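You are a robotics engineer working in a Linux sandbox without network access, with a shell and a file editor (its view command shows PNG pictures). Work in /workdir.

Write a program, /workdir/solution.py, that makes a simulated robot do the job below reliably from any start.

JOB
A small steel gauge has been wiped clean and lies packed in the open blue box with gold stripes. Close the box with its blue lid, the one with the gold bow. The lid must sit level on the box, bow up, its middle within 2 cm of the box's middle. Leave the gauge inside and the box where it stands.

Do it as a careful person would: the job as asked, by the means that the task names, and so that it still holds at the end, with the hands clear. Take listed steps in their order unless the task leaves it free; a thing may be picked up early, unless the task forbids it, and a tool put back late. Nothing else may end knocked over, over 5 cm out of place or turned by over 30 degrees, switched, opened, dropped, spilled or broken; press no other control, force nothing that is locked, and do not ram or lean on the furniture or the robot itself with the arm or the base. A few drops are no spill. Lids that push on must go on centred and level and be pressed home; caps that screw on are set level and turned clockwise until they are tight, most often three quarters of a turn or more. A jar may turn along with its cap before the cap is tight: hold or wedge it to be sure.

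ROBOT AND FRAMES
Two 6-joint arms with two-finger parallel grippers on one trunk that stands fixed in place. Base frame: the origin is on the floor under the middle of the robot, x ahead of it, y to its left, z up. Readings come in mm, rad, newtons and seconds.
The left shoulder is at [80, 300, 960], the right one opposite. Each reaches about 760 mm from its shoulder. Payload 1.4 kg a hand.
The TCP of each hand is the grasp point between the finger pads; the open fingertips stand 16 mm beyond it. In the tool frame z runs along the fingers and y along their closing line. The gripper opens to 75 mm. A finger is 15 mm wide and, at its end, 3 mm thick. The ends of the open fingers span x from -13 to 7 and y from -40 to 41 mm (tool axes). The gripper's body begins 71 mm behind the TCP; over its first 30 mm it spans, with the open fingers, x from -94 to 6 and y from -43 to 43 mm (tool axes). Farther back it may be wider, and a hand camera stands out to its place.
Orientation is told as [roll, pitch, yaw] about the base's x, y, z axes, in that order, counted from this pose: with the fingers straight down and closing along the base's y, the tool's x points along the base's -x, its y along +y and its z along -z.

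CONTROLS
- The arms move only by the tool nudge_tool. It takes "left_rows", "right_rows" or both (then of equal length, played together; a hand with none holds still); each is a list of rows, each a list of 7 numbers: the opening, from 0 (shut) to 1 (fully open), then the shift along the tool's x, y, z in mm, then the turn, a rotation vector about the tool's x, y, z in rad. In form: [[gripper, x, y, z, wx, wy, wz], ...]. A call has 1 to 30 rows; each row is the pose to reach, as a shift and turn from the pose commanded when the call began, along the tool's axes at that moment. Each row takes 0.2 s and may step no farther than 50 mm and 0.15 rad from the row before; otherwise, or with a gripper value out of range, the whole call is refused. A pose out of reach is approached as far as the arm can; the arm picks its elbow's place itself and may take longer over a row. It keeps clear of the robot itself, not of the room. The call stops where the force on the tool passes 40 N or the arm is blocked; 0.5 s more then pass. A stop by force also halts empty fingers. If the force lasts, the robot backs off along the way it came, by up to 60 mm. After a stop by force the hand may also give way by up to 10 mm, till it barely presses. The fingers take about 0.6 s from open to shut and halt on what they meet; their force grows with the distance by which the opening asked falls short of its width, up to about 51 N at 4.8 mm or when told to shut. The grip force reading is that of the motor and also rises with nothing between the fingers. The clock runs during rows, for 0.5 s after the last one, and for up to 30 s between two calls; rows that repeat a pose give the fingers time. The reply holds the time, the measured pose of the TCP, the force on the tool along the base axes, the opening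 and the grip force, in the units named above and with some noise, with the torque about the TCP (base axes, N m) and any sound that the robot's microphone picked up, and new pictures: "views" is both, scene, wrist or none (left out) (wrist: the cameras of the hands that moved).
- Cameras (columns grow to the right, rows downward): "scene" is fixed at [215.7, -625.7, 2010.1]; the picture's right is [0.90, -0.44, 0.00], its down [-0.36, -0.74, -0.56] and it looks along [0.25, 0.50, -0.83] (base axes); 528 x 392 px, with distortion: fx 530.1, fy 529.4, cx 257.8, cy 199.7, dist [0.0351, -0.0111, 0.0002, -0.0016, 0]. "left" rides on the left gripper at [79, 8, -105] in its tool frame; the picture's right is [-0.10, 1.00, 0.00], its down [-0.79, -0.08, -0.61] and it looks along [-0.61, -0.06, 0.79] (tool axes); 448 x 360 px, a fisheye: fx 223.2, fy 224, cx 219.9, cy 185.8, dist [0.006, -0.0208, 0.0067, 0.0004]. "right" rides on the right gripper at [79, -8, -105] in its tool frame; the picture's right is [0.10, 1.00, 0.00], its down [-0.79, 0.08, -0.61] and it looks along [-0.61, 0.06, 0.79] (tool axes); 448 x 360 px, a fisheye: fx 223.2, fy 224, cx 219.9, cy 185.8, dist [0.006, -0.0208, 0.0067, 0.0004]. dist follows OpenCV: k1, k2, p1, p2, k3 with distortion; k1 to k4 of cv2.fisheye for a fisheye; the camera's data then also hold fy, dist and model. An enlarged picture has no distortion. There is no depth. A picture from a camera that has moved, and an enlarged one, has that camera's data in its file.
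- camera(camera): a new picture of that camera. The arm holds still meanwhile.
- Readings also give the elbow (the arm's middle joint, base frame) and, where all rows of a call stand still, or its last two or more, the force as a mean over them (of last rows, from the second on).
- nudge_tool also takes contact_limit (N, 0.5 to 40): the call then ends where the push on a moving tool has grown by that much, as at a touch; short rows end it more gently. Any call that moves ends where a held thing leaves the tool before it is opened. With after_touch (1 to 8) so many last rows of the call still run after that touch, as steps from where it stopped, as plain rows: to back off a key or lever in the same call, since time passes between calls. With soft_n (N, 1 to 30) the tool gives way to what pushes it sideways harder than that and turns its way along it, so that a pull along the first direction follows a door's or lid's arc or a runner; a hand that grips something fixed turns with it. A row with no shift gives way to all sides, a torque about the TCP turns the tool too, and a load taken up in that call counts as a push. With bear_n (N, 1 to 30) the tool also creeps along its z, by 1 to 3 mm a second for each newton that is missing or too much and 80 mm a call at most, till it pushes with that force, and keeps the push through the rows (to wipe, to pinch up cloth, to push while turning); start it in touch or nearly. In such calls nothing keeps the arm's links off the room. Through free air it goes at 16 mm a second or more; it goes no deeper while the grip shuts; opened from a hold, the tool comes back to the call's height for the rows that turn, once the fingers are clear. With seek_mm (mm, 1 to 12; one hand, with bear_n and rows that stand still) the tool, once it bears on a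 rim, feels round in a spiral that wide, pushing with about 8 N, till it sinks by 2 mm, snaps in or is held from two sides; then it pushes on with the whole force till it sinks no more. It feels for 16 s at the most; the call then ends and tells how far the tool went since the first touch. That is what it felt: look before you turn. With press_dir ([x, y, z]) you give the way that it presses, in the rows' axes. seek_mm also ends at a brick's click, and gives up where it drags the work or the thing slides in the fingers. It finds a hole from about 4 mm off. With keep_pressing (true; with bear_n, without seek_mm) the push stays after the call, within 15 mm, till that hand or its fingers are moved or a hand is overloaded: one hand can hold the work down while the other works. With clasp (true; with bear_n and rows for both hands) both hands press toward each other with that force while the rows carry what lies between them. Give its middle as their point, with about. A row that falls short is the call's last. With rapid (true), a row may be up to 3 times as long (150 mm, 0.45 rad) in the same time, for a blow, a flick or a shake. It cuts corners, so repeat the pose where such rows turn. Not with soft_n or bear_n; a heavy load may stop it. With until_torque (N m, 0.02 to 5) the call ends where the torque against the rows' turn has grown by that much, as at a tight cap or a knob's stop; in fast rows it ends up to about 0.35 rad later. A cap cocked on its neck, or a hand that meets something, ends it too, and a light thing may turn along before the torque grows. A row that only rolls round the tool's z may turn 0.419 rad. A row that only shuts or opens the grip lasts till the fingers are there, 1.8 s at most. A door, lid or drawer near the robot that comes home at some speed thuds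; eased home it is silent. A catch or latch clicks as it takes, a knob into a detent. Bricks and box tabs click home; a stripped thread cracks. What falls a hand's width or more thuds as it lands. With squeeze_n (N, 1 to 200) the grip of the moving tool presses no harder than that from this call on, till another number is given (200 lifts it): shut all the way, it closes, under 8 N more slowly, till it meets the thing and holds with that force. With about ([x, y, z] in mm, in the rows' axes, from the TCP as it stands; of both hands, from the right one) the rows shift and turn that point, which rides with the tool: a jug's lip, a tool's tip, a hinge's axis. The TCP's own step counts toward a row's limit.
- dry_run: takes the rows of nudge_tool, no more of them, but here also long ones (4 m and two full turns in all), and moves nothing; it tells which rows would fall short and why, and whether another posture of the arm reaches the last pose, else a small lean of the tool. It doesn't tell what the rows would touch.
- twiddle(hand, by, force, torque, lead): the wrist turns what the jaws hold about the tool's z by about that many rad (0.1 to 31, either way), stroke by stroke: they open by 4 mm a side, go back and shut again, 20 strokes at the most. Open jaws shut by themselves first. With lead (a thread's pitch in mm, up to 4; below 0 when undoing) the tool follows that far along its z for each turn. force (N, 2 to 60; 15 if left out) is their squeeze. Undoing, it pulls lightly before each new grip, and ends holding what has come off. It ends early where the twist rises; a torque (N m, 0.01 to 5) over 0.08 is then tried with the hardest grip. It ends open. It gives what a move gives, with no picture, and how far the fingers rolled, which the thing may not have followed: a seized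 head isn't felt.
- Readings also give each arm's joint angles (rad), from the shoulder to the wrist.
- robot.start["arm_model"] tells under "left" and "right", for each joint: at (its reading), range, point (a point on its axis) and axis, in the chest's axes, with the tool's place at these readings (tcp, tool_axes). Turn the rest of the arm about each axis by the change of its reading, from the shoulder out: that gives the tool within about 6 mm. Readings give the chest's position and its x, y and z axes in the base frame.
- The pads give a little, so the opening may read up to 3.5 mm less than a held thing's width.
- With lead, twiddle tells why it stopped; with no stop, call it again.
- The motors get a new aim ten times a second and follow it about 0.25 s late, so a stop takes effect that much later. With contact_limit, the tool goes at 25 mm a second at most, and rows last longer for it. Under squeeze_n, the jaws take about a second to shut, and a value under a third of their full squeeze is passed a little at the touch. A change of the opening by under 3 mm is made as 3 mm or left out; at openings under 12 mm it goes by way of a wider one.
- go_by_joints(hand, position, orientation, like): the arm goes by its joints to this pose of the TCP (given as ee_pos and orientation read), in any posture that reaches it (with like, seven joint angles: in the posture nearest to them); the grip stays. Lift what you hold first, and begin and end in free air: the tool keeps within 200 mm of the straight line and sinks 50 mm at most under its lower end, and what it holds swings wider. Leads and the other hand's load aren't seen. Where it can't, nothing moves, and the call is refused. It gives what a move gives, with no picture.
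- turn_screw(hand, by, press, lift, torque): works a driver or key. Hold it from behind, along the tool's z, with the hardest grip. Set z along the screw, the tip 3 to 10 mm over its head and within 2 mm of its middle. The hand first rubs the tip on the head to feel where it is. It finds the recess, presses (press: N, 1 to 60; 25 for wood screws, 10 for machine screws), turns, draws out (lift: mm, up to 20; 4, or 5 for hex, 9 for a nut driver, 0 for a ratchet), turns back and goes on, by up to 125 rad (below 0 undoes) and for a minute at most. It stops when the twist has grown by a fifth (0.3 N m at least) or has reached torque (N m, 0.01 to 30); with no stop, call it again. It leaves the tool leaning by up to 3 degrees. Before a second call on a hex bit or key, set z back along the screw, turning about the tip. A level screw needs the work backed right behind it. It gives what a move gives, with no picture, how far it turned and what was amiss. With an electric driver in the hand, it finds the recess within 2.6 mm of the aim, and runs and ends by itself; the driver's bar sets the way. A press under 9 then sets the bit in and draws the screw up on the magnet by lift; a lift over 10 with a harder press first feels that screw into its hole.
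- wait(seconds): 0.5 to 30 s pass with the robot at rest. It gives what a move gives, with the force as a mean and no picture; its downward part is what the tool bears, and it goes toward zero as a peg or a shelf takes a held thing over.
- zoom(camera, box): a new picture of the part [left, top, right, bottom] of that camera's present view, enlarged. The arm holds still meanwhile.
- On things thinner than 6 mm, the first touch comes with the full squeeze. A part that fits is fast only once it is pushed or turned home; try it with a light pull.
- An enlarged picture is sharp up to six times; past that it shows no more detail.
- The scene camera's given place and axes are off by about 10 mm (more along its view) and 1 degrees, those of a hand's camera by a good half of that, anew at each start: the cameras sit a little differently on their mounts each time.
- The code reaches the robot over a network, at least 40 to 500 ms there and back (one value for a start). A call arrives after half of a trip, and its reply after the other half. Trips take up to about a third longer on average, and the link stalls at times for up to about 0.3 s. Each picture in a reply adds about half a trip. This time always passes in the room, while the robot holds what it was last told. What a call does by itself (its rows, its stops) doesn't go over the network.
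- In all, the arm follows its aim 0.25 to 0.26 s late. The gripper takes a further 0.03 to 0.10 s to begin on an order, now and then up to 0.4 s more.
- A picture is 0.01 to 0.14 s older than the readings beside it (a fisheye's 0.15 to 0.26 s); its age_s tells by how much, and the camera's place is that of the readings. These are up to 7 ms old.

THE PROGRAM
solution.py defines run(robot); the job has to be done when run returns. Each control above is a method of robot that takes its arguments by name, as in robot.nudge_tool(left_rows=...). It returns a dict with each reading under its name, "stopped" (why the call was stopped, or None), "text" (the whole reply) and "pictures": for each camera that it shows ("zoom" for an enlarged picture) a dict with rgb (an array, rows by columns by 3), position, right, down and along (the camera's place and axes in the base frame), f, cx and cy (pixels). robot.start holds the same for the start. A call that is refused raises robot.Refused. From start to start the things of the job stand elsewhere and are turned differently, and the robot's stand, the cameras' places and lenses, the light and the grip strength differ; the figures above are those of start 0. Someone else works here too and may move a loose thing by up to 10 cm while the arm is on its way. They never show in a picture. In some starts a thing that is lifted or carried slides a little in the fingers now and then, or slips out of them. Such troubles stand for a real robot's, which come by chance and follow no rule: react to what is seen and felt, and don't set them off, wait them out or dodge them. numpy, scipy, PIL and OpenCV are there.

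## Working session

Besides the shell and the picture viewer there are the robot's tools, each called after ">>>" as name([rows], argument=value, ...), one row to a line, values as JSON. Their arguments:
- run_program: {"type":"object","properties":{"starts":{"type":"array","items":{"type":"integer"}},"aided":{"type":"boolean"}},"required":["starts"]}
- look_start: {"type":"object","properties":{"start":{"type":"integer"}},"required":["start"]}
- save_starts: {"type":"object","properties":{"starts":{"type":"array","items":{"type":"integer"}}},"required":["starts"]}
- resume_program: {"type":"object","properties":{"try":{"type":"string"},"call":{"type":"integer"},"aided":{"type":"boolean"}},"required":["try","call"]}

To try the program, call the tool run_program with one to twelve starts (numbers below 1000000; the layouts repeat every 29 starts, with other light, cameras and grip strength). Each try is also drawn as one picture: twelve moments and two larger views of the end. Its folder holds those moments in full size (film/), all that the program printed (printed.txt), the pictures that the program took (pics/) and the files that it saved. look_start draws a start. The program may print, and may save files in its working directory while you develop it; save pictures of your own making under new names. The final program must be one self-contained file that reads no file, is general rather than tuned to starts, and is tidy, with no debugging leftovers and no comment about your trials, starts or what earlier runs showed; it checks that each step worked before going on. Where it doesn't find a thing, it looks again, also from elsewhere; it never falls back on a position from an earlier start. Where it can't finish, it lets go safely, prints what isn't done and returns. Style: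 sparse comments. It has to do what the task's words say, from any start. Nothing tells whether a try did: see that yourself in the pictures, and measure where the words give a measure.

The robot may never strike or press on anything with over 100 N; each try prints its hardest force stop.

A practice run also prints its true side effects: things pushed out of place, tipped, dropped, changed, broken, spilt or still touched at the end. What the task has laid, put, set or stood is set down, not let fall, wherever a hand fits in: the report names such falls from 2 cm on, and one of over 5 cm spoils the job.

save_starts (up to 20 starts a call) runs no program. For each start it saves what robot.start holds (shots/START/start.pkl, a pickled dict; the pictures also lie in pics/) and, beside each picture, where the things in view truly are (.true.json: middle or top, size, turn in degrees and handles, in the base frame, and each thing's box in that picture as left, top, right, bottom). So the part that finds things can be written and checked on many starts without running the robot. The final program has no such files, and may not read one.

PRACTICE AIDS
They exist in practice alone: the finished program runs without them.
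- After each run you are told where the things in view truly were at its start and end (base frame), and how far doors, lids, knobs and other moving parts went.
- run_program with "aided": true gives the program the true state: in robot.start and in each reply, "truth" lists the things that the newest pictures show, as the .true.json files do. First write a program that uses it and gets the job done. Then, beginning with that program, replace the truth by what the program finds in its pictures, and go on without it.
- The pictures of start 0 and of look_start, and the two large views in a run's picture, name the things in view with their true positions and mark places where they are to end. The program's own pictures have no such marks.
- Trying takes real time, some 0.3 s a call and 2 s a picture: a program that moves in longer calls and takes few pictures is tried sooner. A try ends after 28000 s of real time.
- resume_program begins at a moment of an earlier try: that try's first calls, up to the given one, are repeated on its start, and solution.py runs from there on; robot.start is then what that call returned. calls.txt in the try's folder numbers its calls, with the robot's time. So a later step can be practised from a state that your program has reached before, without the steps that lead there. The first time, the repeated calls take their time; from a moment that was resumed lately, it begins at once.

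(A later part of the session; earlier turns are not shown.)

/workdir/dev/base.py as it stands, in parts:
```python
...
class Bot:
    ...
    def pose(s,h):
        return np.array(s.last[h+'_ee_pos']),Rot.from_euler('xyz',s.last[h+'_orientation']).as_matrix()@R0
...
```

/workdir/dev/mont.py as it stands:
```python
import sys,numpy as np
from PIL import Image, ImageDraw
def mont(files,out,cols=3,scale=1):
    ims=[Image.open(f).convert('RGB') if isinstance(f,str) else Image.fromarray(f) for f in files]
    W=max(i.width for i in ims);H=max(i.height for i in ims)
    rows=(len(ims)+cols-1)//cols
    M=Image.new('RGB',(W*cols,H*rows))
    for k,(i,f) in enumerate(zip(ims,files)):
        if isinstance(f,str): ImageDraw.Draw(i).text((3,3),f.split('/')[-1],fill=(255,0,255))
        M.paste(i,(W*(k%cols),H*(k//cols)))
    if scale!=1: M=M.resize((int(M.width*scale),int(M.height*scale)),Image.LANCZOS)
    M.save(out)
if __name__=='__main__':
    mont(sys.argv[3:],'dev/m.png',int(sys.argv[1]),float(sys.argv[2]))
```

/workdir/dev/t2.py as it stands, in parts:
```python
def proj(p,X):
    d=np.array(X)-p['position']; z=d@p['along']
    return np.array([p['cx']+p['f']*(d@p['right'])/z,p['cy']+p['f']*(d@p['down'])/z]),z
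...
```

View /workdir/dev/m.png

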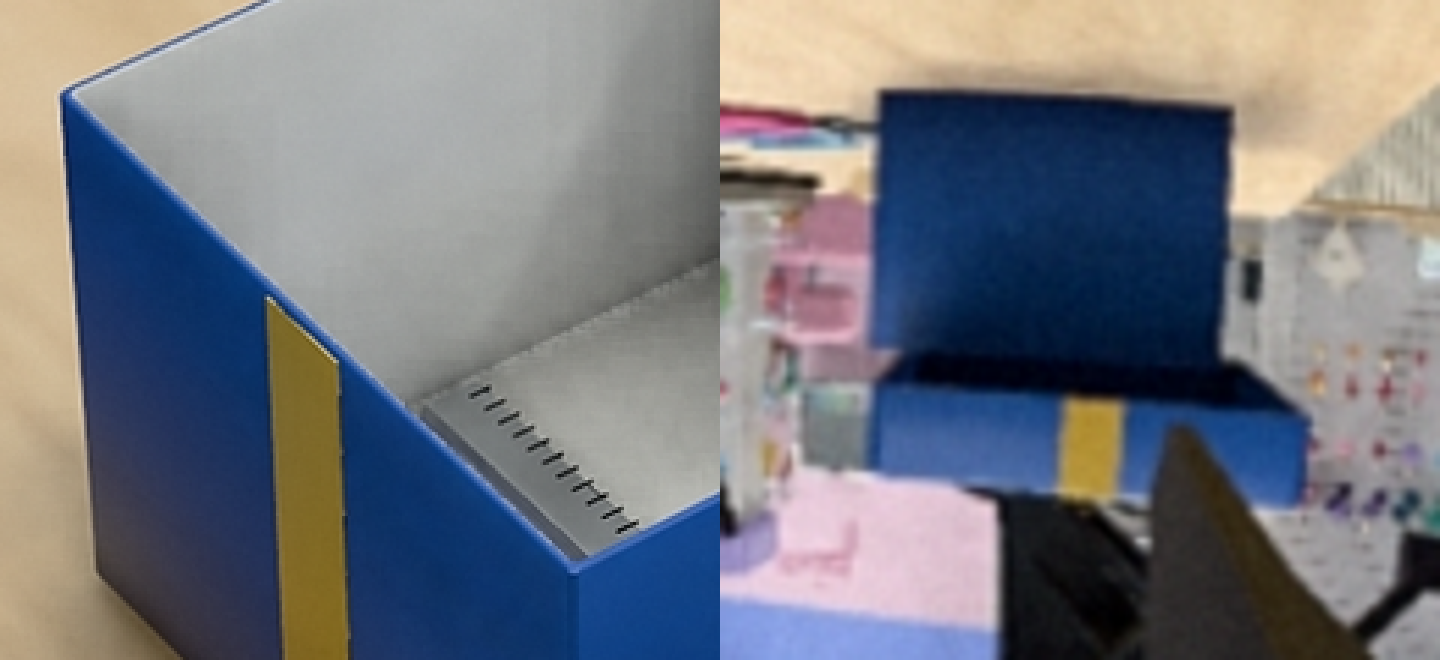

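```bash
cd /workdir; mkdir -p src; cat > src/a_vision.py <<'E'
"""Close the gift box: take its lid by the knot of the bow and slide it down over the box's walls.

Lengths are in mm. A pose is a 4 x 4 matrix. The lid's origin is the middle of its lower rim, with x along
the loops of the bow; the box's origin is the middle of its upper rim, with x through the striped walls.
"""
from collections import namedtuple

import cv2
import numpy as np
from scipy.ndimage import gaussian_filter1d, map_coordinates
from scipy.spatial.transform import Rotation

rad = np.radians
TABLE = 900.0
UP = np.array([0.0, 0.0, 1.0])


# ---------------------------------------------------------------- geometry

def frame(p=(0, 0, 0), R=np.eye(3)):
    T = np.eye(4)
    T[:3, :3], T[:3, 3] = R, p
    return T


def turn(vector):
    return Rotation.from_rotvec(vector).as_matrix()


def upright(x, y, z, yaw):
    return frame((x, y, z), turn([0, 0, yaw]))


def inv(T):
    return frame(-T[:3, :3].T @ T[:3, 3], T[:3, :3].T)


def apply(T, points):
    return np.asarray(points) @ T[:3, :3].T + T[:3, 3]


def moved(T, step):
    """T shifted by step[:3] and turned about its own origin by step[3:]."""
    return frame(T[:3, 3] + step[:3], turn(step[3:]) @ T[:3, :3])


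def between(A, B):
    """The step that moves A onto B."""
    return np.r_[B[:3, 3] - A[:3, 3], Rotation.from_matrix(B[:3, :3] @ A[:3, :3].T).as_rotvec()]


def yaw_of(T):
    return np.arctan2(T[1, 0] - T[0, 1], T[0, 0] + T[1, 1])


def lean_of(T):
    return np.arccos(np.clip(T[2, 2], -1, 1))


def wrap(angle, period=2 * np.pi):
    return (angle + period / 2) % period - period / 2


def unit(v):
    return v / (np.linalg.norm(v, axis=-1, keepdims=True) + 1e-12)


def grid(*axes):
    return np.stack(np.meshgrid(*axes, indexing="ij"), -1).reshape(-1, len(axes)).astype(float)


# ---------------------------------------------------------------- the two shapes

class Shape:
    """A blue square prism with rounded edges and a gold band; open at the top if it is the box."""

    def __init__(self, half, low, high, radius, band, is_box):
        self.half, self.low, self.high, self.radius, self.band, self.is_box = half, low, high, radius, band, is_box
        self.rest = TABLE - low
        self.lo, self.hi = np.array([-half, -half, low]), np.array([half, half, high])
        across, heights = half * np.array([-.85, -.6, -.35, .35, .6, .85]), np.linspace(low, high, 9)[1::2]
        wall = grid([half], across, heights if is_box else heights[1:3])
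        halo = np.r_[grid([half + 9], np.linspace(-half, half + 9, 6), [low, high + 6]),
                     grid([half + 9], [half + 9], heights)]
        quarters = [turn([0, 0, k * np.pi / 2]) for k in range(4)]
        top = grid(across, across, [high])
        self.skin = np.vstack([wall @ Q.T for Q in quarters] + [top])
        self.normal = np.vstack([np.tile(Q[:, 0], (len(wall), 1)) for Q in quarters] + [np.tile(UP, (len(top), 1))])
        self.is_blue = (self.normal[:, 2] == 0) | (not is_box)
        self.area = np.where(self.normal[:, 2] == 0, (high - low) / len(wall), 2 * half / len(top))
        self.halo = np.vstack([halo @ Q.T for Q in quarters])

    def hides(self, eye, points, grow=0.0):
        """Whether the sight lines from the eye to the points pass through the shape (all in its frame)."""
        ray = points - eye
        ray = np.where(np.abs(ray) < 1e-9, 1e-9, ray)
        a, b = (self.lo - grow - eye) / ray, (self.hi + grow - eye) / ray
        near, far = np.minimum(a, b).max(-1), np.maximum(a, b).min(-1)
        return (near < far) & (far > 0), near

    def stripes(self):
        """Middle lines of the gold band as (start, end, face normal, direction across the band)."""
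        h, X, Y = self.half + 0.4, np.array([1.0, 0, 0]), np.array([0, 1.0, 0])
        for s in (1, -1):
            if self.is_box:
                yield s * h * X + (self.low + 12) * UP, s * h * X + (self.high - 6) * UP, s * X, Y
            else:
                yield s * h * Y + (self.low + 4) * UP, s * h * Y + (self.high - 5) * UP, s * Y, X
                yield s * 30 * Y + (self.high + 0.4) * UP, s * (h - 6) * Y + (self.high + 0.4) * UP, UP, X

    def outline(self, eye):
        """Points on the visible borders of the blue, with the border's direction and the side away from the blue."""
        rows = []

        def add(start, end, outward):
            n = max(3, int(np.linalg.norm(end - start) / 4))
            points = start + np.linspace(0, 1, n)[:, None] * (end - start)
            rows.append(np.c_[points, np.tile(np.r_[unit(end - start), outward], (n, 1))])

        r, E = self.radius, np.eye(3)
        middle, core = (self.lo + self.hi) / 2, (self.hi - self.lo) / 2 - r
        for k, i, j in ((0, 1, 2), (1, 0, 2), (2, 0, 1)):
            for si, sj in ((1, 1), (1, -1), (-1, 1), (-1, -1)):
                centre = middle + si * core[i] * E[i] + sj * core[j] * E[j]
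                sight = np.array([si * (eye - centre)[i], sj * (eye - centre)[j]])
                swing = np.arccos(min(1, r / np.linalg.norm(sight)))
                bearing, reach = np.arctan2(sight[1], sight[0]), (core[k] - 3) * E[k]
                rim = self.is_box and j == 2 and sj == 1
                if rim and sight.min() > 0:
                    add(centre - reach + r * UP, centre + reach + r * UP, -si * E[i])
                for angle in wrap(np.array([bearing + swing, bearing - swing])):
                    if 0 <= angle <= np.pi / 2 and not (rim and sight[0] < 0):
                        outward = si * np.cos(angle) * E[i] + sj * np.sin(angle) * E[j]
                        add(centre + r * outward - reach, centre + r * outward + reach, outward)
        for start, end, normal, across in self.stripes():
            if unit(eye - end) @ normal > 0.3:
                for s in (1, -1):
                    add(start + s * self.band * across, end + s * self.band * across, -s * across)
        rows = np.vstack(rows) if rows else np.zeros((0, 9))
        return rows[:, :3], rows[:, 3:6], rows[:, 6:]


LID = Shape(69.0, 0.0, 30.0, 3.0, 9.0, False)
BOX = Shape(65.0, -97.0, 0.0, 0.8, 9.0, True)
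Fit = namedtuple("Fit", "pose cov support")


# ---------------------------------------------------------------- pictures

def blueness(rgb):
    r, g, b = rgb[..., 0], rgb[..., 1], rgb[..., 2]
    return (b - r - 2 * np.maximum(r - g, 0) - 2 * np.maximum(g - 0.8 * b, 0) * (b > r)) / (b + r + 25)


class View:
    def __init__(self, picture, pose=None):
        self.rgb = picture["rgb"].astype(np.float32)
        self.size = np.array(self.rgb.shape[1::-1])
        axes = Rotation.from_matrix(np.c_[picture["right"], picture["down"], picture["along"]]).as_matrix()
        self.pose = frame(picture["position"], axes) if pose is None else pose
        self.eye = self.pose[:3, 3]
        self.focal = np.array([picture["f"], picture.get("fy", picture["f"])])
        self.centre = np.array([picture["cx"], picture["cy"]])
        self.fisheye = picture.get("model") == "fisheye"
        self.dist = picture.get("dist", np.zeros(5))
        self.blue = np.clip((blueness(cv2.GaussianBlur(self.rgb, (0, 0), 0.8)) - 0.1) / 0.2, 0, 1)

    def project(self, points):
        """Pixels of base-frame points, and whether they lie in the picture."""
        x, y, z = np.moveaxis((points - self.eye) @ self.pose[:3, :3], -1, 0)
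        k = self.dist
        if self.fisheye:
            r = np.hypot(x, y) + 1e-9
            angle = np.arctan2(r, z)
            s = np.minimum(angle, 1.3) ** 2
            gain = angle * (1 + s * (k[0] + s * (k[1] + s * (k[2] + s * k[3])))) / r
            u, v, ahead = x * gain, y * gain, angle < 1.03
        else:
            ahead = z > 0.5 * np.hypot(x, y)
            x, y = x / np.where(ahead, z, 1e6), y / np.where(ahead, z, 1e6)
            s = x * x + y * y
            gain = 1 + s * (k[0] + s * (k[1] + s * k[4]))
            u = x * gain + 2 * k[2] * x * y + k[3] * (s + 2 * x * x)
            v = y * gain + 2 * k[3] * x * y + k[2] * (s + 2 * y * y)
        pixels = np.stack([u, v], -1) * self.focal + self.centre
        return pixels, ahead & (pixels > 2).all(-1) & (pixels < self.size - 3).all(-1)

    def pick(self, image, points):
        pixels, inside = self.project(points)
        col, row = np.moveaxis(np.clip(np.rint(pixels), 0, self.size - 1).astype(int), -1, 0)
        return image[row, col], inside

    def hidden(self, points, others, grow=0.0, in_front=True):
        out = np.zeros(points.shape[:-1], bool)
        for shape, T in others:
            hit, near = shape.hides(apply(inv(T), self.eye), apply(inv(T), points), grow)
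            out |= hit & (near < 1) if in_front else hit
        return out

    def overlap(self, shape, R, t, others=()):
        """How well the blue in the picture matches the shape at each of many poses: 1 at best."""
        eye = np.einsum("nji,nj->ni", R, self.eye - t)[:, None]
        skin, halo = (np.einsum("nij,mj->nmi", R, p, optimize=True) + t[:, None] for p in (shape.skin, shape.halo))
        facing = np.maximum((unit(eye - shape.skin) * shape.normal).sum(-1), 0) * shape.area
        blue, inside = self.pick(self.blue, skin)
        weight = facing * inside * ~self.hidden(skin, others)
        whole = 0.7 * weight + 0.3 * facing
        score = (weight * blue)[:, shape.is_blue].sum(1) / (whole[:, shape.is_blue].sum(1) + 1e-9)
        if shape.is_box:
            score -= (weight * blue)[:, ~shape.is_blue].sum(1) / (0.6 * whole.sum(1) + 1e-9)
        blue, inside = self.pick(self.blue, halo)
        free = inside & ~shape.hides(eye, shape.halo)[0] & ~self.hidden(halo, others, 4, False)
        return score - 0.8 * (blue * free).sum(1) / (free.sum(1) + 4)

    def borders(self, pixels, normals, span):
        """Along each normal, the offset to the nearest clear step out of the blue, and whether there is one."""
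        s = np.arange(-span - 3, span + 3.01, 0.5)
        side = normals[:, ::-1] * [1, -1]
        at = (pixels[:, None, None] + s[:, None, None] * normals[:, None, None]
              + np.array([-1.0, 0, 1])[:, None] * side[:, None, None])
        colours = np.stack([map_coordinates(self.rgb[..., c], [at[..., 1], at[..., 0]], order=1, mode="nearest")
                            for c in range(3)], -1).mean(2)
        slope = 2 * np.linalg.norm(gaussian_filter1d(colours, 1.4, axis=1, order=1), axis=-1)
        blue = blueness(gaussian_filter1d(colours, 1.0, axis=1))
        inner, outer, here = np.maximum(blue[:, :-12], blue[:, 2:-10]), np.minimum(blue[:, 12:], blue[:, 10:-2]), slope[:, 6:-6]
        peak = (here >= slope[:, 5:-7]) & (here > slope[:, 7:-5]) & (here > 5) & (inner > 0.05)
        merit = peak * np.sqrt(here) * np.clip(inner - outer + 0.1, 0.05, 0.6) * np.exp(-(s[6:-6] / span) ** 2)
        n, best = np.arange(len(pixels)), merit.argmax(1) + 6
        a, b, c = slope[n, best - 1], slope[n, best], slope[n, best + 1]
        return s[best] + 0.25 * np.clip((a - c) / np.minimum(a - 2 * b + c, -1e-6), -1, 1), merit.max(1) > 0

    def refine(self, shape, guess, doubt, others=(), spans=(8, 6, 4, 3, 2, 2)):
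        """Fits the shape's outline to the picture, held near the guess by the doubt (mm and rad) in its pose."""
        T, prior = guess, np.diag(1 / np.square(doubt))
        for span in spans:
            points, along, outward = shape.outline(apply(inv(T), self.eye))
            X = apply(T, points)
            pixels, inside = self.project(X)
            keep = inside & ~self.hidden(X, others, 1.0)
            if keep.sum() < 15:
                return Fit(guess, np.diag(np.square(doubt)), 0.0)
            points, X, pixels = points[keep], X[keep], pixels[keep]
            tangent, away = (self.project(X + 0.1 * d[keep] @ T[:3, :3].T)[0] - pixels for d in (along, outward))
            normals = unit(tangent)[:, ::-1] * [1, -1]
            normals *= np.sign((normals * away).sum(1))[:, None]
            offset, found = self.borders(pixels, normals, span)
            goal = pixels + offset[:, None] * normals
            for _ in range(3):
                X = apply(T, points)
                now = self.project(X)[0]
                slide = np.stack([((self.project(X + 0.1 * e)[0] - now) * normals).sum(1) / 0.1 for e in np.eye(3)], 1)
                J, miss = np.c_[slide, np.cross(X - T[:3, 3], slide)], ((goal - now) * normals).sum(1)
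                weight = found / (1 + (miss / (0.3 * span)) ** 2) ** 2 / (0.6 * span) ** 2
                information = J.T @ (J * weight[:, None]) + prior
                T = moved(T, np.linalg.solve(information, J.T @ (weight * miss) + prior @ between(T, guess)))
        good = found & (np.abs(miss) < 1.2)
        self.dbg = (now, goal, good, found, miss, points)
        return Fit(T, np.linalg.inv(information), good.sum() / (len(good) + 5))

    def gold_share(self, shape, T):
        """How much of the band's visible middle line is not blue."""
        eye = apply(inv(T), self.eye)
        lines = [np.linspace(a, b, 8) for a, b, normal, _ in shape.stripes() if unit(eye - b) @ normal > 0.1]
        if not lines:
            return 0.5
        blue, inside = self.pick(self.blue, apply(T, np.vstack(lines)))
        return ((1 - blue) * inside).sum() / max(inside.sum(), 1) if inside.any() else 0.5

    def search(self, shape, R, t, doubt, others=()):
        """The best fit that starts from any of these poses."""
        scores = np.concatenate([self.overlap(shape, R[i:i + 2000], t[i:i + 2000], others) for i in range(0, len(t), 2000)])
        random, best = np.random.default_rng(0), None
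        for _ in range(3):
            i = scores.argmax()
            if scores[i] < 0.15:
                break
            scores[np.linalg.norm(t - t[i], axis=1) < 35] = -1
            T = frame(t[i], R[i])
            for scale in (1, 0.8, 0.6, 0.4, 0.3, 0.2):
                steps = random.normal(size=(150, 6)) * scale * np.minimum(doubt, [10, 10, 10, .06, .06, .15])
                trial = self.overlap(shape, turn(steps[:, 3:]) @ T[:3, :3], T[:3, 3] + steps[:, :3], others)
                T = moved(T, steps[np.argsort(-trial)[:10]].mean(0))
            T = max((T, T @ upright(0, 0, 0, np.pi / 2)), key=lambda P: self.gold_share(shape, P))
            pixels_a_mm = self.focal[0] / np.linalg.norm(T[:3, 3] - self.eye)
            fit = self.refine(shape, T, doubt, others, np.maximum(pixels_a_mm * np.array([9, 7, 5, 4, 2, 0, 0]), 2).round())
            fit = self.checked(shape, fit, others)
            if best is None or fit.support > best.support:
                best = fit
            if best.support > 0.75:
                break
        return best

    def checked(self, shape, fit, others=()):
        """The fit, with its support lowered where the blue area disagrees."""
        area = self.overlap(shape, fit.pose[None, :3, :3], fit.pose[None, :3, 3], others)[0]
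        return fit._replace(support=min(fit.support, area + 0.15))

    def find_standing(self, shape, centre, reach, doubt, others=()):
        """Searches the table within the reach (x, y) of the centre for the shape."""
        spots = grid(*(c + np.arange(-r, r + 1, 14) for c, r in zip(centre[:2], reach)), [shape.rest])
        probes = grid([-40, 0, 40], [-40, 0, 40], [(shape.low + shape.high) / 2 if shape.is_box else shape.high])
        blue, inside = self.pick(self.blue, spots[:, None] + probes)
        spots = spots[(blue * inside).sum(1) >= 2]
        if not len(spots):
            return None
        yaws = np.arange(6) * np.pi / 12
        R = np.tile(turn(yaws[:, None] * UP), (len(spots), 1, 1))
        return self.search(shape, R, np.repeat(spots, len(yaws), 0), doubt, others)
E
cat > dev/vt.py <<'E'
import sys,pickle,json,time
exec(open('/workdir/src/a_vision.py').read())
sys.path.insert(0,'/workdir/dev')
from mont import mont
np.set_printoptions(precision=2,suppress=True,linewidth=170)
def desc(T): return f"{T[:3,3]} yaw {np.degrees(yaw_of(T)):.2f} up {np.degrees(T[:2,2])}"
def draw(v,items,sc=2):
    im=cv2.resize(v.rgb.astype(np.uint8),None,fx=sc,fy=sc,interpolation=cv2.INTER_CUBIC)
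    for sh,T in items:
        P=sh.outline(apply(inv(T),v.eye))[0]
        px,ins=v.project(apply(T,P))
        for p in px[ins]: cv2.circle(im,tuple(np.rint((p+.5)*sc-.5).astype(int)),1,(255,0,0) if sh is LID else (0,255,0),-1)
    return im
def loadpic(f):
    from PIL import Image
    p=json.load(open(f[:-4]+'.json')); p['rgb']=np.array(Image.open(f).convert('RGB')); return p
E
cat > dev/v1.py <<'E'
exec(open('/workdir/dev/vt.py').read())
for i in range(40):
    s=pickle.load(open(f'shots/{i}/start.pkl','rb'))
    d={x['name']:x for x in json.load(open(f'shots/{i}/pics/000_scene.true.json'))['things']}
    v=View(s['pictures']['scene']); t0=time.time(); out=''
    for sh,n,o in ((BOX,'gift box',90),(LID,'box lid',0)):
        f=v.find_standing(sh,(620,0),(250,450),[30,30,15,.02,.02,.3])
        if f is None: out+=' none';continue
        out+=f" | {f.pose[:3,3]-[*d[n]['centre'][:2],sh.rest]} {np.degrees(wrap(yaw_of(f.pose)-rad(d[n]['yaw']-o),np.pi)):.1f} s={f.support:.2f}"
    print(i,out,f'{time.time()-t0:.1f}s')
E
python3 dev/v1.py
```

```text
0  | [ 19.17  -5.84 -16.86] -0.5 s=0.73 | [ 16.38 -10.75  -5.08] 0.3 s=0.89 0.7s
1  | [27.28 -3.02  9.45] -0.4 s=0.88 | [30.3  -3.12 15.68] -0.6 s=0.91 0.6s
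2  | [  3.89 -12.33  -0.84] -0.1 s=0.77 | [  1.51 -17.02  11.43] 0.2 s=0.53 0.5s
3  | [-3.51 11.5   7.41] -1.0 s=0.78 | [-3.3  19.85 12.32] -1.0 s=0.88 0.5s
4  | [  3.95 -19.47 -14.14] -1.3 s=0.79 | [ -4.69 -23.97  -2.22] -0.8 s=0.91 0.4s
5  | [11.87 40.7  -3.2 ] -3.7 s=0.67 | [ 1.3  15.37 19.88] 0.3 s=0.91 0.6s
6  | [-10.81  -7.59   8.94] 1.0 s=0.75 | [ -9.48 -16.19  24.94] 1.0 s=0.90 0.4s
7  | [25.76 15.82 -8.11] 2.0 s=0.64 | [29.92 -2.83 11.07] -0.6 s=0.91 0.6s
8  | [  0.89   0.57 -20.92] 0.4 s=0.79 | [ -0.94   5.61 -13.18] 0.0 s=0.89 0.4s
9  | [-1.77 -3.17 -5.09] -0.2 s=0.86 | [-4.6  -5.94  2.08] 0.1 s=0.52 0.5s
10  | [ 10.73 -16.2   16.89] -1.0 s=0.91 | [ 90.89 220.68 -11.76] 68.3 s=0.41 0.5s
11  | [ -43.72 -216.27    5.94] -60.0 s=0.71 | [-14.93 -16.38   0.7 ] 1.2 s=0.91 0.5s
12  | [ -26.8  -248.15   -8.83] 80.9 s=0.42 | [-6.22 19.96  2.93] 0.1 s=0.88 0.5s
13  | [ 5.4  10.53 -0.15] -1.6 s=0.72 | [ 0.3  -1.72 18.55] -0.1 s=0.91 0.6s
14  | [15.74 22.61 11.52] -0.3 s=0.80 | [22.54 22.17 15.68] -0.1 s=0.88 0.4s
15  | [  -0.72 -159.86    0.06] -87.8 s=0.33 | [-5.32 13.96  8.73] -0.5 s=0.83 0.5s
16  | [ -10.63 -212.35    5.55] -39.0 s=0.42 | [-5.44 29.49 -6.58] -1.8 s=0.89 0.5s
17  | [ 6.02 12.26 10.86] 0.1 s=0.75 | [ 9.54 21.67 16.56] 0.2 s=0.89 0.4s
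18  | [ -79.02 -291.61    3.5 ] 45.7 s=0.50 | [25.44 10.98 19.08] 0.6 s=0.91 0.5s
19  | [ 2.07 19.18  2.83] -0.0 s=0.83 | [-0.63 12.7   8.48] 0.4 s=0.53 0.5s
20  | [ -32.32 -323.93    0.66] 29.2 s=0.79 | [-3.14  6.5  -8.45] 0.4 s=0.88 0.4s
21  | [-4.68 -2.35 10.87] -0.2 s=0.90 | [-0.72  3.88 14.04] -0.8 s=0.89 0.5s
22  | [ 1.81 10.14 11.16] 0.5 s=0.74 | [ 5.58 17.83 13.47] 0.4 s=0.89 0.6s
23  | [ 2.24  2.3  10.16] 0.8 s=0.69 | [ 3.98  2.01 12.53] 1.3 s=0.69 0.7s
24  | [ 1.52 31.34 -1.41] 0.1 s=0.71 | [-3.59 19.84  9.89] -0.1 s=0.80 0.7s
25  | [ 3.92 13.54  9.15] 0.0 s=0.80 | [ 8.51 11.62 10.05] 0.2 s=0.88 0.5s
26  | [-24.45   1.49 -17.3 ] -0.7 s=0.78 | [-19.42   2.54  -8.48] -1.2 s=0.88 0.5s
27  | [ -4.75 -16.13 -15.96] -0.8 s=0.70 | [-15.31 -10.07  -3.94] -1.4 s=0.90 0.6s
28  | [ -4.54 -12.57   4.34] -0.2 s=0.66 | [-8.78 -6.87 14.3 ] -0.5 s=0.84 0.7s
29  | [ 4.23 -7.31 -0.74] -0.7 s=0.73 | [-3.6   1.3  10.86] -0.7 s=0.91 0.6s
30  | [  24.99 -287.36   -2.43] -78.3 s=0.37 | [13.57  1.47 -3.31] -0.4 s=0.89 0.6s
31  | [ -47.79 -343.6     3.95] 78.0 s=0.36 | [ 32.71 -22.76  15.19] 0.1 s=0.91 0.6s
32  | [ 0.14 -7.87 -5.5 ] 0.6 s=0.95 | [  3.69 -13.03   2.36] 0.2 s=0.91 0.5s
33  | [-4.98 11.13 -9.97] -0.2 s=0.79 | [-8.32  4.43 -0.04] 0.4 s=0.74 0.6s
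34  | [ 2.24 -6.56 -4.31] 0.5 s=0.88 | [ -1.62 -15.8    8.52] 1.0 s=0.90 0.5s
35  | [-20.26  -1.05   7.23] 0.3 s=0.78 | [-22.    -8.79  18.4 ] 0.6 s=0.61 0.6s
36  | [ -0.15  -7.4  -11.62] -0.2 s=0.85 | [-7.85 -0.67 -2.52] -0.3 s=0.89 0.4s
37  | [-134.19 -288.13   15.2 ] 0.4 s=0.66 | [20.51  8.31 21.76] -1.5 s=0.92 0.4s
38  | [-8.61 -4.2  -5.32] 0.7 s=0.83 | [ 1.24 -2.89 -1.17] 0.4 s=0.89 0.3s
39  | [ -2.   -11.49  19.42] -0.2 s=0.60 | [-12.56  -3.51  31.4 ] -1.1 s=0.88 0.4s
```

```bash
cd /workdir; cat > dev/v2.py <<'E'
exec(open('/workdir/dev/vt.py').read())
from scipy.optimize import minimize
def rms(v,sh,T):
    f=v.refine(sh,T,[50,50,50,.2,.2,.2],spans=(4,3,2,2,2))
    now,goal,good,found,miss,P=v.dbg
    return f,np.mean(np.minimum(np.where(found,miss,1)**2,1))
D=[40,40,30,.1,.1,.3]
lid=[('004_start21/pics/001_zoom',(585,-202)),('007_start34/pics/002_zoom',(598,-8)),('006_start21/pics/004_right',(585,-202)),('006_start21/pics/008_right',(585,-202)),('006_start21/pics/011_right',(585,-202)),('006_start21/pics/014_right',(585,-202))]
box=[('007_start34/pics/001_zoom',(622,150)),('007_start34/pics/016_left',(622,150)),('007_start34/pics/006_left',(622,150))]
ims=[]
for S,sh in ((lid,LID),(box,BOX)):
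  items=[]
  for n,c in S:
    v=View(loadpic('runs/'+n+'.png')); f=v.find_standing(sh,c,(42,42),D)
    print(n,desc(f.pose),f.support); items.append((v,f.pose))
  def mk(p): return Shape(69.5,0,p[0],abs(p[1]),p[2],False) if sh is LID else Shape(65.5,-p[0],0,abs(p[1]),p[2],True)
  def cost(p): return sum(rms(v,mk(p),T)[1] for v,T in items)
  p0=np.array([30,3,9.] if sh is LID else [97,.8,9])
  r=minimize(cost,p0,method='Nelder-Mead',options=dict(initial_simplex=np.vstack([p0,p0+np.eye(3)*1.0]),maxfev=80))
  print(r.x,r.fun,cost(p0))
  for v,T in items:
    f,c=rms(v,mk(r.x),T); print(desc(f.pose),round(c**.5,2),f.support); ims.append(draw(v,[(mk(r.x),f.pose)],1))
mont(ims,'dev/m.png',3)
E
python3 dev/v2.py
```

```text
004_start21/pics/001_zoom [ 585.17 -197.2   914.24] yaw 155.19 up [ 0.35 -0.28] 0.8659217877094972
007_start34/pics/002_zoom [596.89 -24.61 907.53] yaw 1.02 up [-1.11  0.65] 0.8552631578947368
006_start21/pics/004_right [ 585.32 -204.43  904.44] yaw 156.11 up [0.27 2.22] 0.8165680473372781
006_start21/pics/008_right [ 585.18 -202.96  904.08] yaw 156.28 up [0.2  2.22] 0.7988165680473372
006_start21/pics/011_right [ 584.81 -202.81  903.55] yaw 156.22 up [0.29 2.16] 0.7299270072992701
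006_start21/pics/014_right [ 580.67 -190.96  900.16] yaw 66.11 up [ 6.83 -0.81] 0.46938775510204084
[31.85  4.28  9.05] 1.3034268215735383 2.055892910731129
[ 580.73 -200.08  909.23] yaw 155.12 up [ 0.38 -0.4 ] 0.32 0.8770949720670391
[600.06 -21.37 901.56] yaw 0.99 up [-1.2   0.58] 0.31 0.8823529411764706
[ 586.43 -204.97  902.54] yaw 156.13 up [0.44 2.11] 0.45 0.8106508875739645
[ 586.18 -203.51  902.34] yaw 156.28 up [0.35 2.1 ] 0.44 0.8165680473372781
[ 585.88 -203.32  901.89] yaw 156.22 up [0.4  2.14] 0.52 0.7226277372262774
[ 575.99 -182.87  902.24] yaw 66.02 up [ 9.26 -1.84] 0.66 0.5753424657534246
007_start34/pics/001_zoom [623.22 140.41 994.27] yaw 0.48 up [-1.49 -0.11] 0.8315789473684211
007_start34/pics/016_left [ 647.05  136.26 1004.86] yaw -179.04 up [4.71 0.63] 0.41228070175438597
007_start34/pics/006_left [ 629.1   133.13 1039.42] yaw -3.37 up [-5.07  2.5 ] 0.7777777777777778
[96.69  1.35  9.23] 0.6150028165029323 1.174870524814993
[625.98 144.01 989.84] yaw 0.53 up [-1.38  0.13] 0.45 0.8210526315789474
[ 619.37  136.92 1028.77] yaw 179.37 up [-5.78  1.36] 0.3 0.9217391304347826
[ 627.14  134.55 1040.53] yaw -2.03 up [-5.64  1.65] 0.57 0.748792270531401
```

View /workdir/dev/m.png

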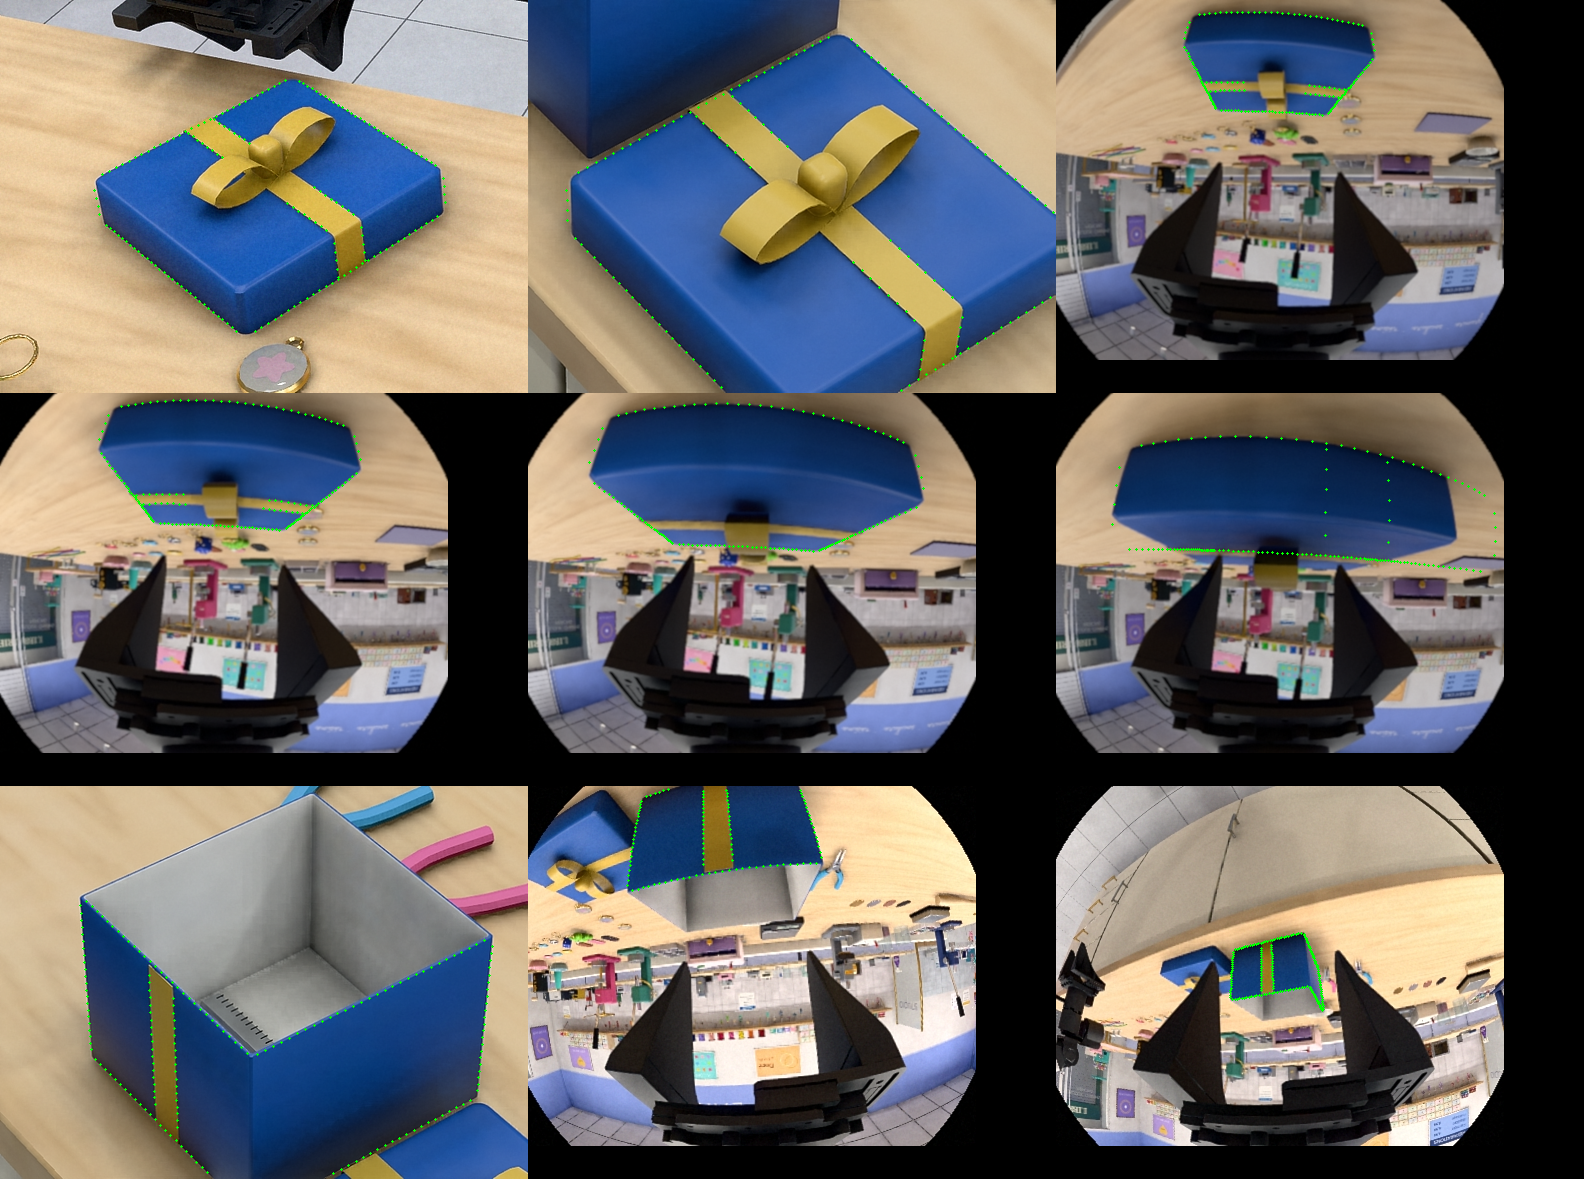

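```bash
cd /workdir; sed -i 's/^LID = .*/LID = Shape(69.5, 0.0, 32.0, 4.0, 9.0, False)/; s/^BOX = .*/BOX = Shape(65.5, -97.0, 0.0, 1.2, 9.1, True)/' src/a_vision.py
cat > dev/v3.py <<'E'
exec(open('/workdir/dev/vt.py').read())
R0=np.diag([-1.,1,-1])
ims=[];res={'left':[],'right':[]}
for i in range(40):
    s=pickle.load(open(f'shots/{i}/start.pkl','rb'))
    for h in ('left','right'):
        T=frame(s[h+'_ee_pos'],Rotation.from_euler('xyz',s[h+'_orientation']).as_matrix()@R0)
        v=View(s['pictures'][h]); M=inv(T)@v.pose
        v=View(s['pictures'][h],M)
        px,_=v.project(np.array([[5,-38.5,16],[5,38.5,16.]]))
        if i<6: print(i,h,M[:3,3],M[:3,2],v.focal,v.centre,px.ravel())
        if i<12 :
            im=cv2.resize(v.rgb.astype(np.uint8),None,fx=2,fy=2,interpolation=cv2.INTER_CUBIC)
            for p in px: cv2.circle(im,tuple(np.rint((p+.5)*2-.5).astype(int)),2,(255,0,0),-1)
            ims.append(im[260:440,260:640])
mont(ims,'dev/m.png',4)
E
python3 dev/v3.py
```

```text
0 left [  79.14    7.72 -105.57] [-0.61 -0.06  0.79] [223.2 224. ] [219.9 185.8] [161.21 166.67 278.64 156.78]
0 right [  79.77   -7.45 -104.43] [-0.61  0.06  0.79] [223.2 224. ] [219.9 185.8] [160.2  158.27 278.14 168.05]
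1 left [  79.54    7.72 -105.5 ] [-0.61 -0.06  0.79] [223.2 224. ] [219.9 185.8] [161.55 167.19 278.87 157.51]
1 right [  79.59   -7.29 -104.35] [-0.61  0.06  0.79] [223.2 224. ] [219.9 185.8] [159.99 158.3  278.06 168.31]
2 left [  79.26    8.07 -105.8 ] [-0.61 -0.06  0.79] [223.2 224. ] [219.9 185.8] [161.31 166.73 278.5  156.86]
2 right [  78.83   -7.73 -104.3 ] [-0.61  0.06  0.79] [223.2 224. ] [219.9 185.8] [160.64 157.44 279.06 167.2 ]
3 left [  79.38    7.78 -105.75] [-0.61 -0.06  0.79] [223.2 224. ] [219.9 185.8] [161.3  167.42 278.51 157.69]
3 right [  78.74   -7.57 -104.62] [-0.61  0.06  0.79] [223.2 224. ] [219.9 185.8] [160.35 157.5  278.6  167.26]
4 left [  79.27    8.06 -105.29] [-0.61 -0.06  0.79] [223.2 224. ] [219.9 185.8] [161.06 167.2  278.6  157.54]
4 right [  78.85   -7.55 -104.51] [-0.61  0.06  0.79] [223.2 224. ] [219.9 185.8] [160.68 157.3  278.94 167.37]
5 left [  79.24    7.71 -105.26] [-0.61 -0.06  0.79] [223.2 224. ] [219.9 185.8] [161.39 167.2  278.98 157.4 ]
5 right [  79.     -7.82 -104.36] [-0.61  0.06  0.79] [223.2 224. ] [219.9 185.8] [160.83 158.2  279.12 167.96]
```

View /workdir/dev/m.png

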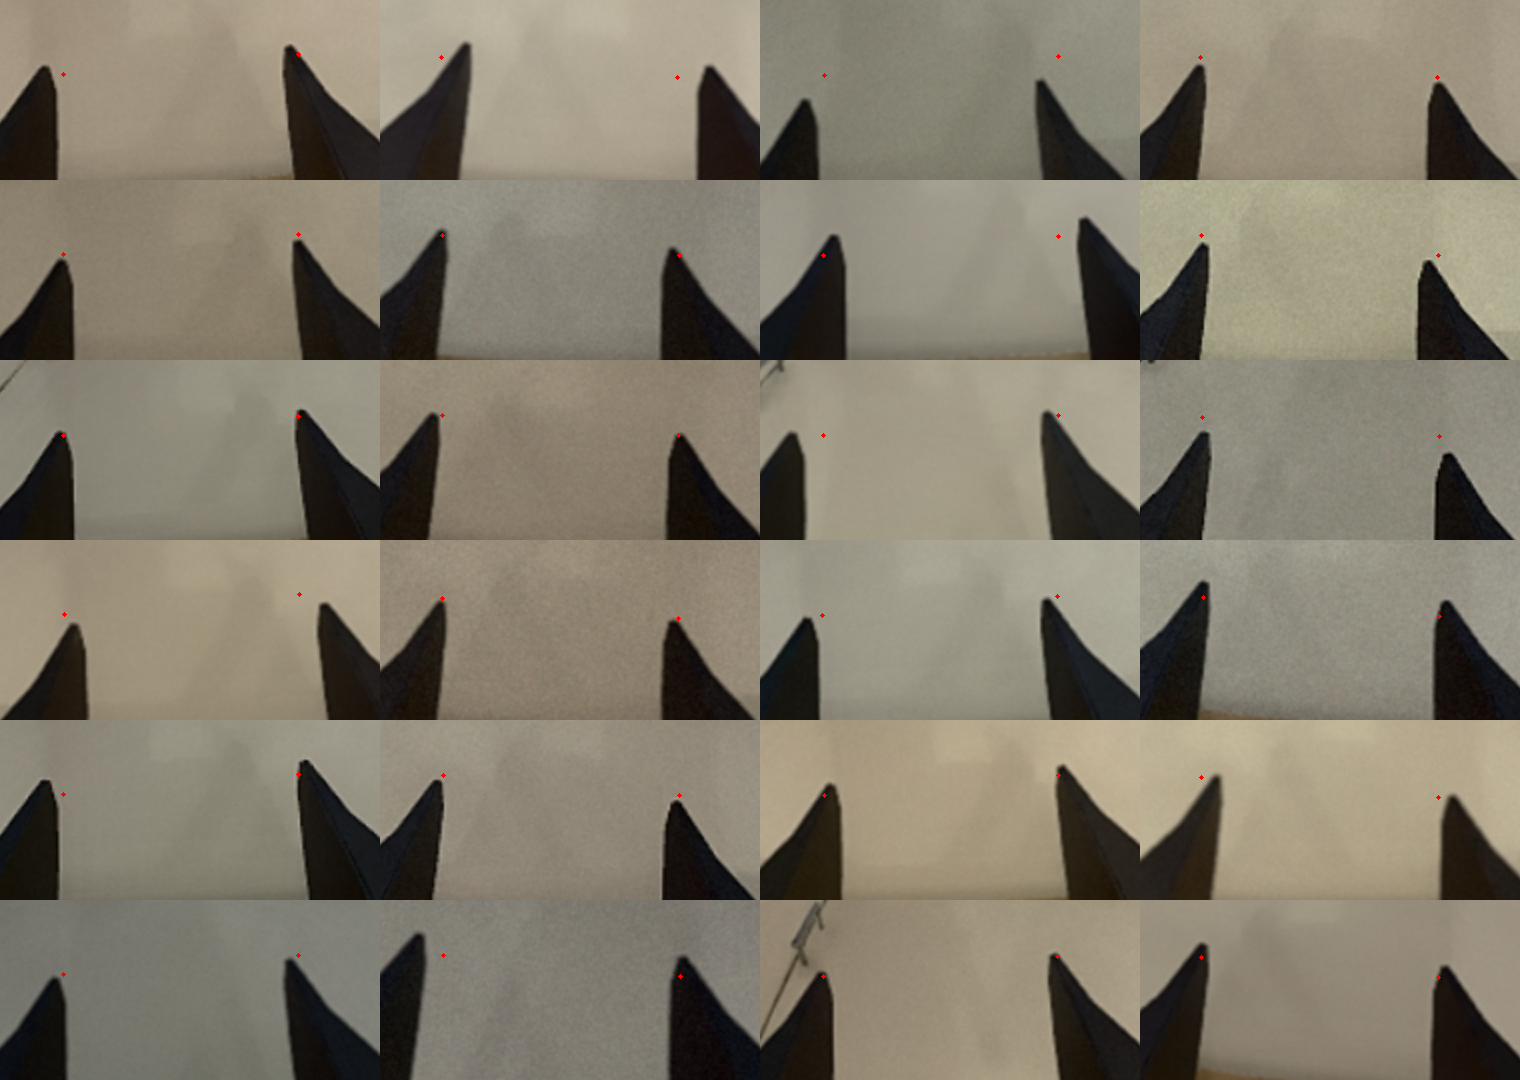

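```bash
cd /workdir; cat > dev/v4.py <<'E'
exec(open('/workdir/dev/vt.py').read())
from scipy.optimize import least_squares
R0=np.diag([-1.,1,-1])
TIPS=np.array([[5,-38.5,16],[5,38.5,16.]])
def tip_near(view,pixel):
    left,top=np.rint(pixel).astype(int)-30
    patch=cv2.resize(view.rgb[top:top+70,left:left+60].mean(2),None,fx=4,fy=4,interpolation=cv2.INTER_CUBIC)
    dark=patch<(np.percentile(patch,3)+np.percentile(patch,65))/2
    dark=cv2.morphologyEx(dark.astype(np.uint8),cv2.MORPH_OPEN,cv2.getStructuringElement(cv2.MORPH_ELLIPSE,(13,13)))
    _,labels,stats,_=cv2.connectedComponentsWithStats(dark)
    rows,cols=np.nonzero(labels==1+stats[1:,cv2.CC_STAT_AREA].argmax())
    end=rows<rows.min()+12
    return (np.array([cols[end].mean(),rows[end].mean()])+.5)/4-.5+[left,top]
for h in ('left','right'):
    data=[]
    for i in range(40):
        s=pickle.load(open(f'shots/{i}/start.pkl','rb'))
        T=frame(s[h+'_ee_pos'],Rotation.from_euler('xyz',s[h+'_orientation']).as_matrix()@R0)
        v=View(s['pictures'][h]); M=inv(T)@v.pose
        v=View(s['pictures'][h],M)
        px=np.array([tip_near(v,p) for p in v.project(TIPS)[0]]); data.append((v,px))
    r=least_squares(lambda p:np.concatenate([(v.project(np.array([[p[0],p[1],16],[p[2],p[3],16]]))[0]-px).ravel() for v,px in data]),[5,-38,5,38]).x
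    print(h,r)
    tips=np.array([[r[0],r[1],16],[r[2],r[3],16]]); O=[]
    for v,px in data:
        q=least_squares(lambda d:(v.project(tips-d)[0]-px).ravel(),[0,0,0]); O.append([*q.x,np.abs(q.fun).max()])
    O=np.array(O); print(O.mean(0),O.std(0),np.abs(O).max(0)); print(np.linalg.norm(O[:,:3],axis=1))
E
python3 dev/v4.py
```

```text
left [  3.56 -40.37   3.51  40.29]
[ 0.08  0.01 -0.1   0.33] [4.66 3.6  5.66 0.23] [ 9.81  9.03 17.12  0.75]
[ 5.81 11.11  4.31  9.97  2.31 10.6   7.84  5.11 10.25  8.67  5.85  6.87 13.95  6.    5.73  5.75  8.57  5.95  1.86  6.71  4.08 10.02  6.05  2.4  10.28 10.43  8.79  4.08
  9.18  7.74  4.42  3.17 19.87  9.95  6.62  2.57 13.69  6.7   1.72  6.94]
right [  4.11 -39.57   4.02  40.22]
[ 0.11 -0.02 -0.06  0.32] [5.29 3.84 4.45 0.2 ] [14.42 10.02 12.86  0.78]
[10.43  3.07  8.32 12.58  2.88  5.58  6.21  5.04  3.68  6.07 13.84  3.93  3.68  5.48  6.9  10.38  4.69 21.16 10.5   6.53  4.68  3.36  5.43  2.11  7.44  5.7   5.47 16.78
  7.37  9.07  2.31  7.49  4.86  4.71  1.61  4.79 11.12  3.35  9.92  2.22]
```

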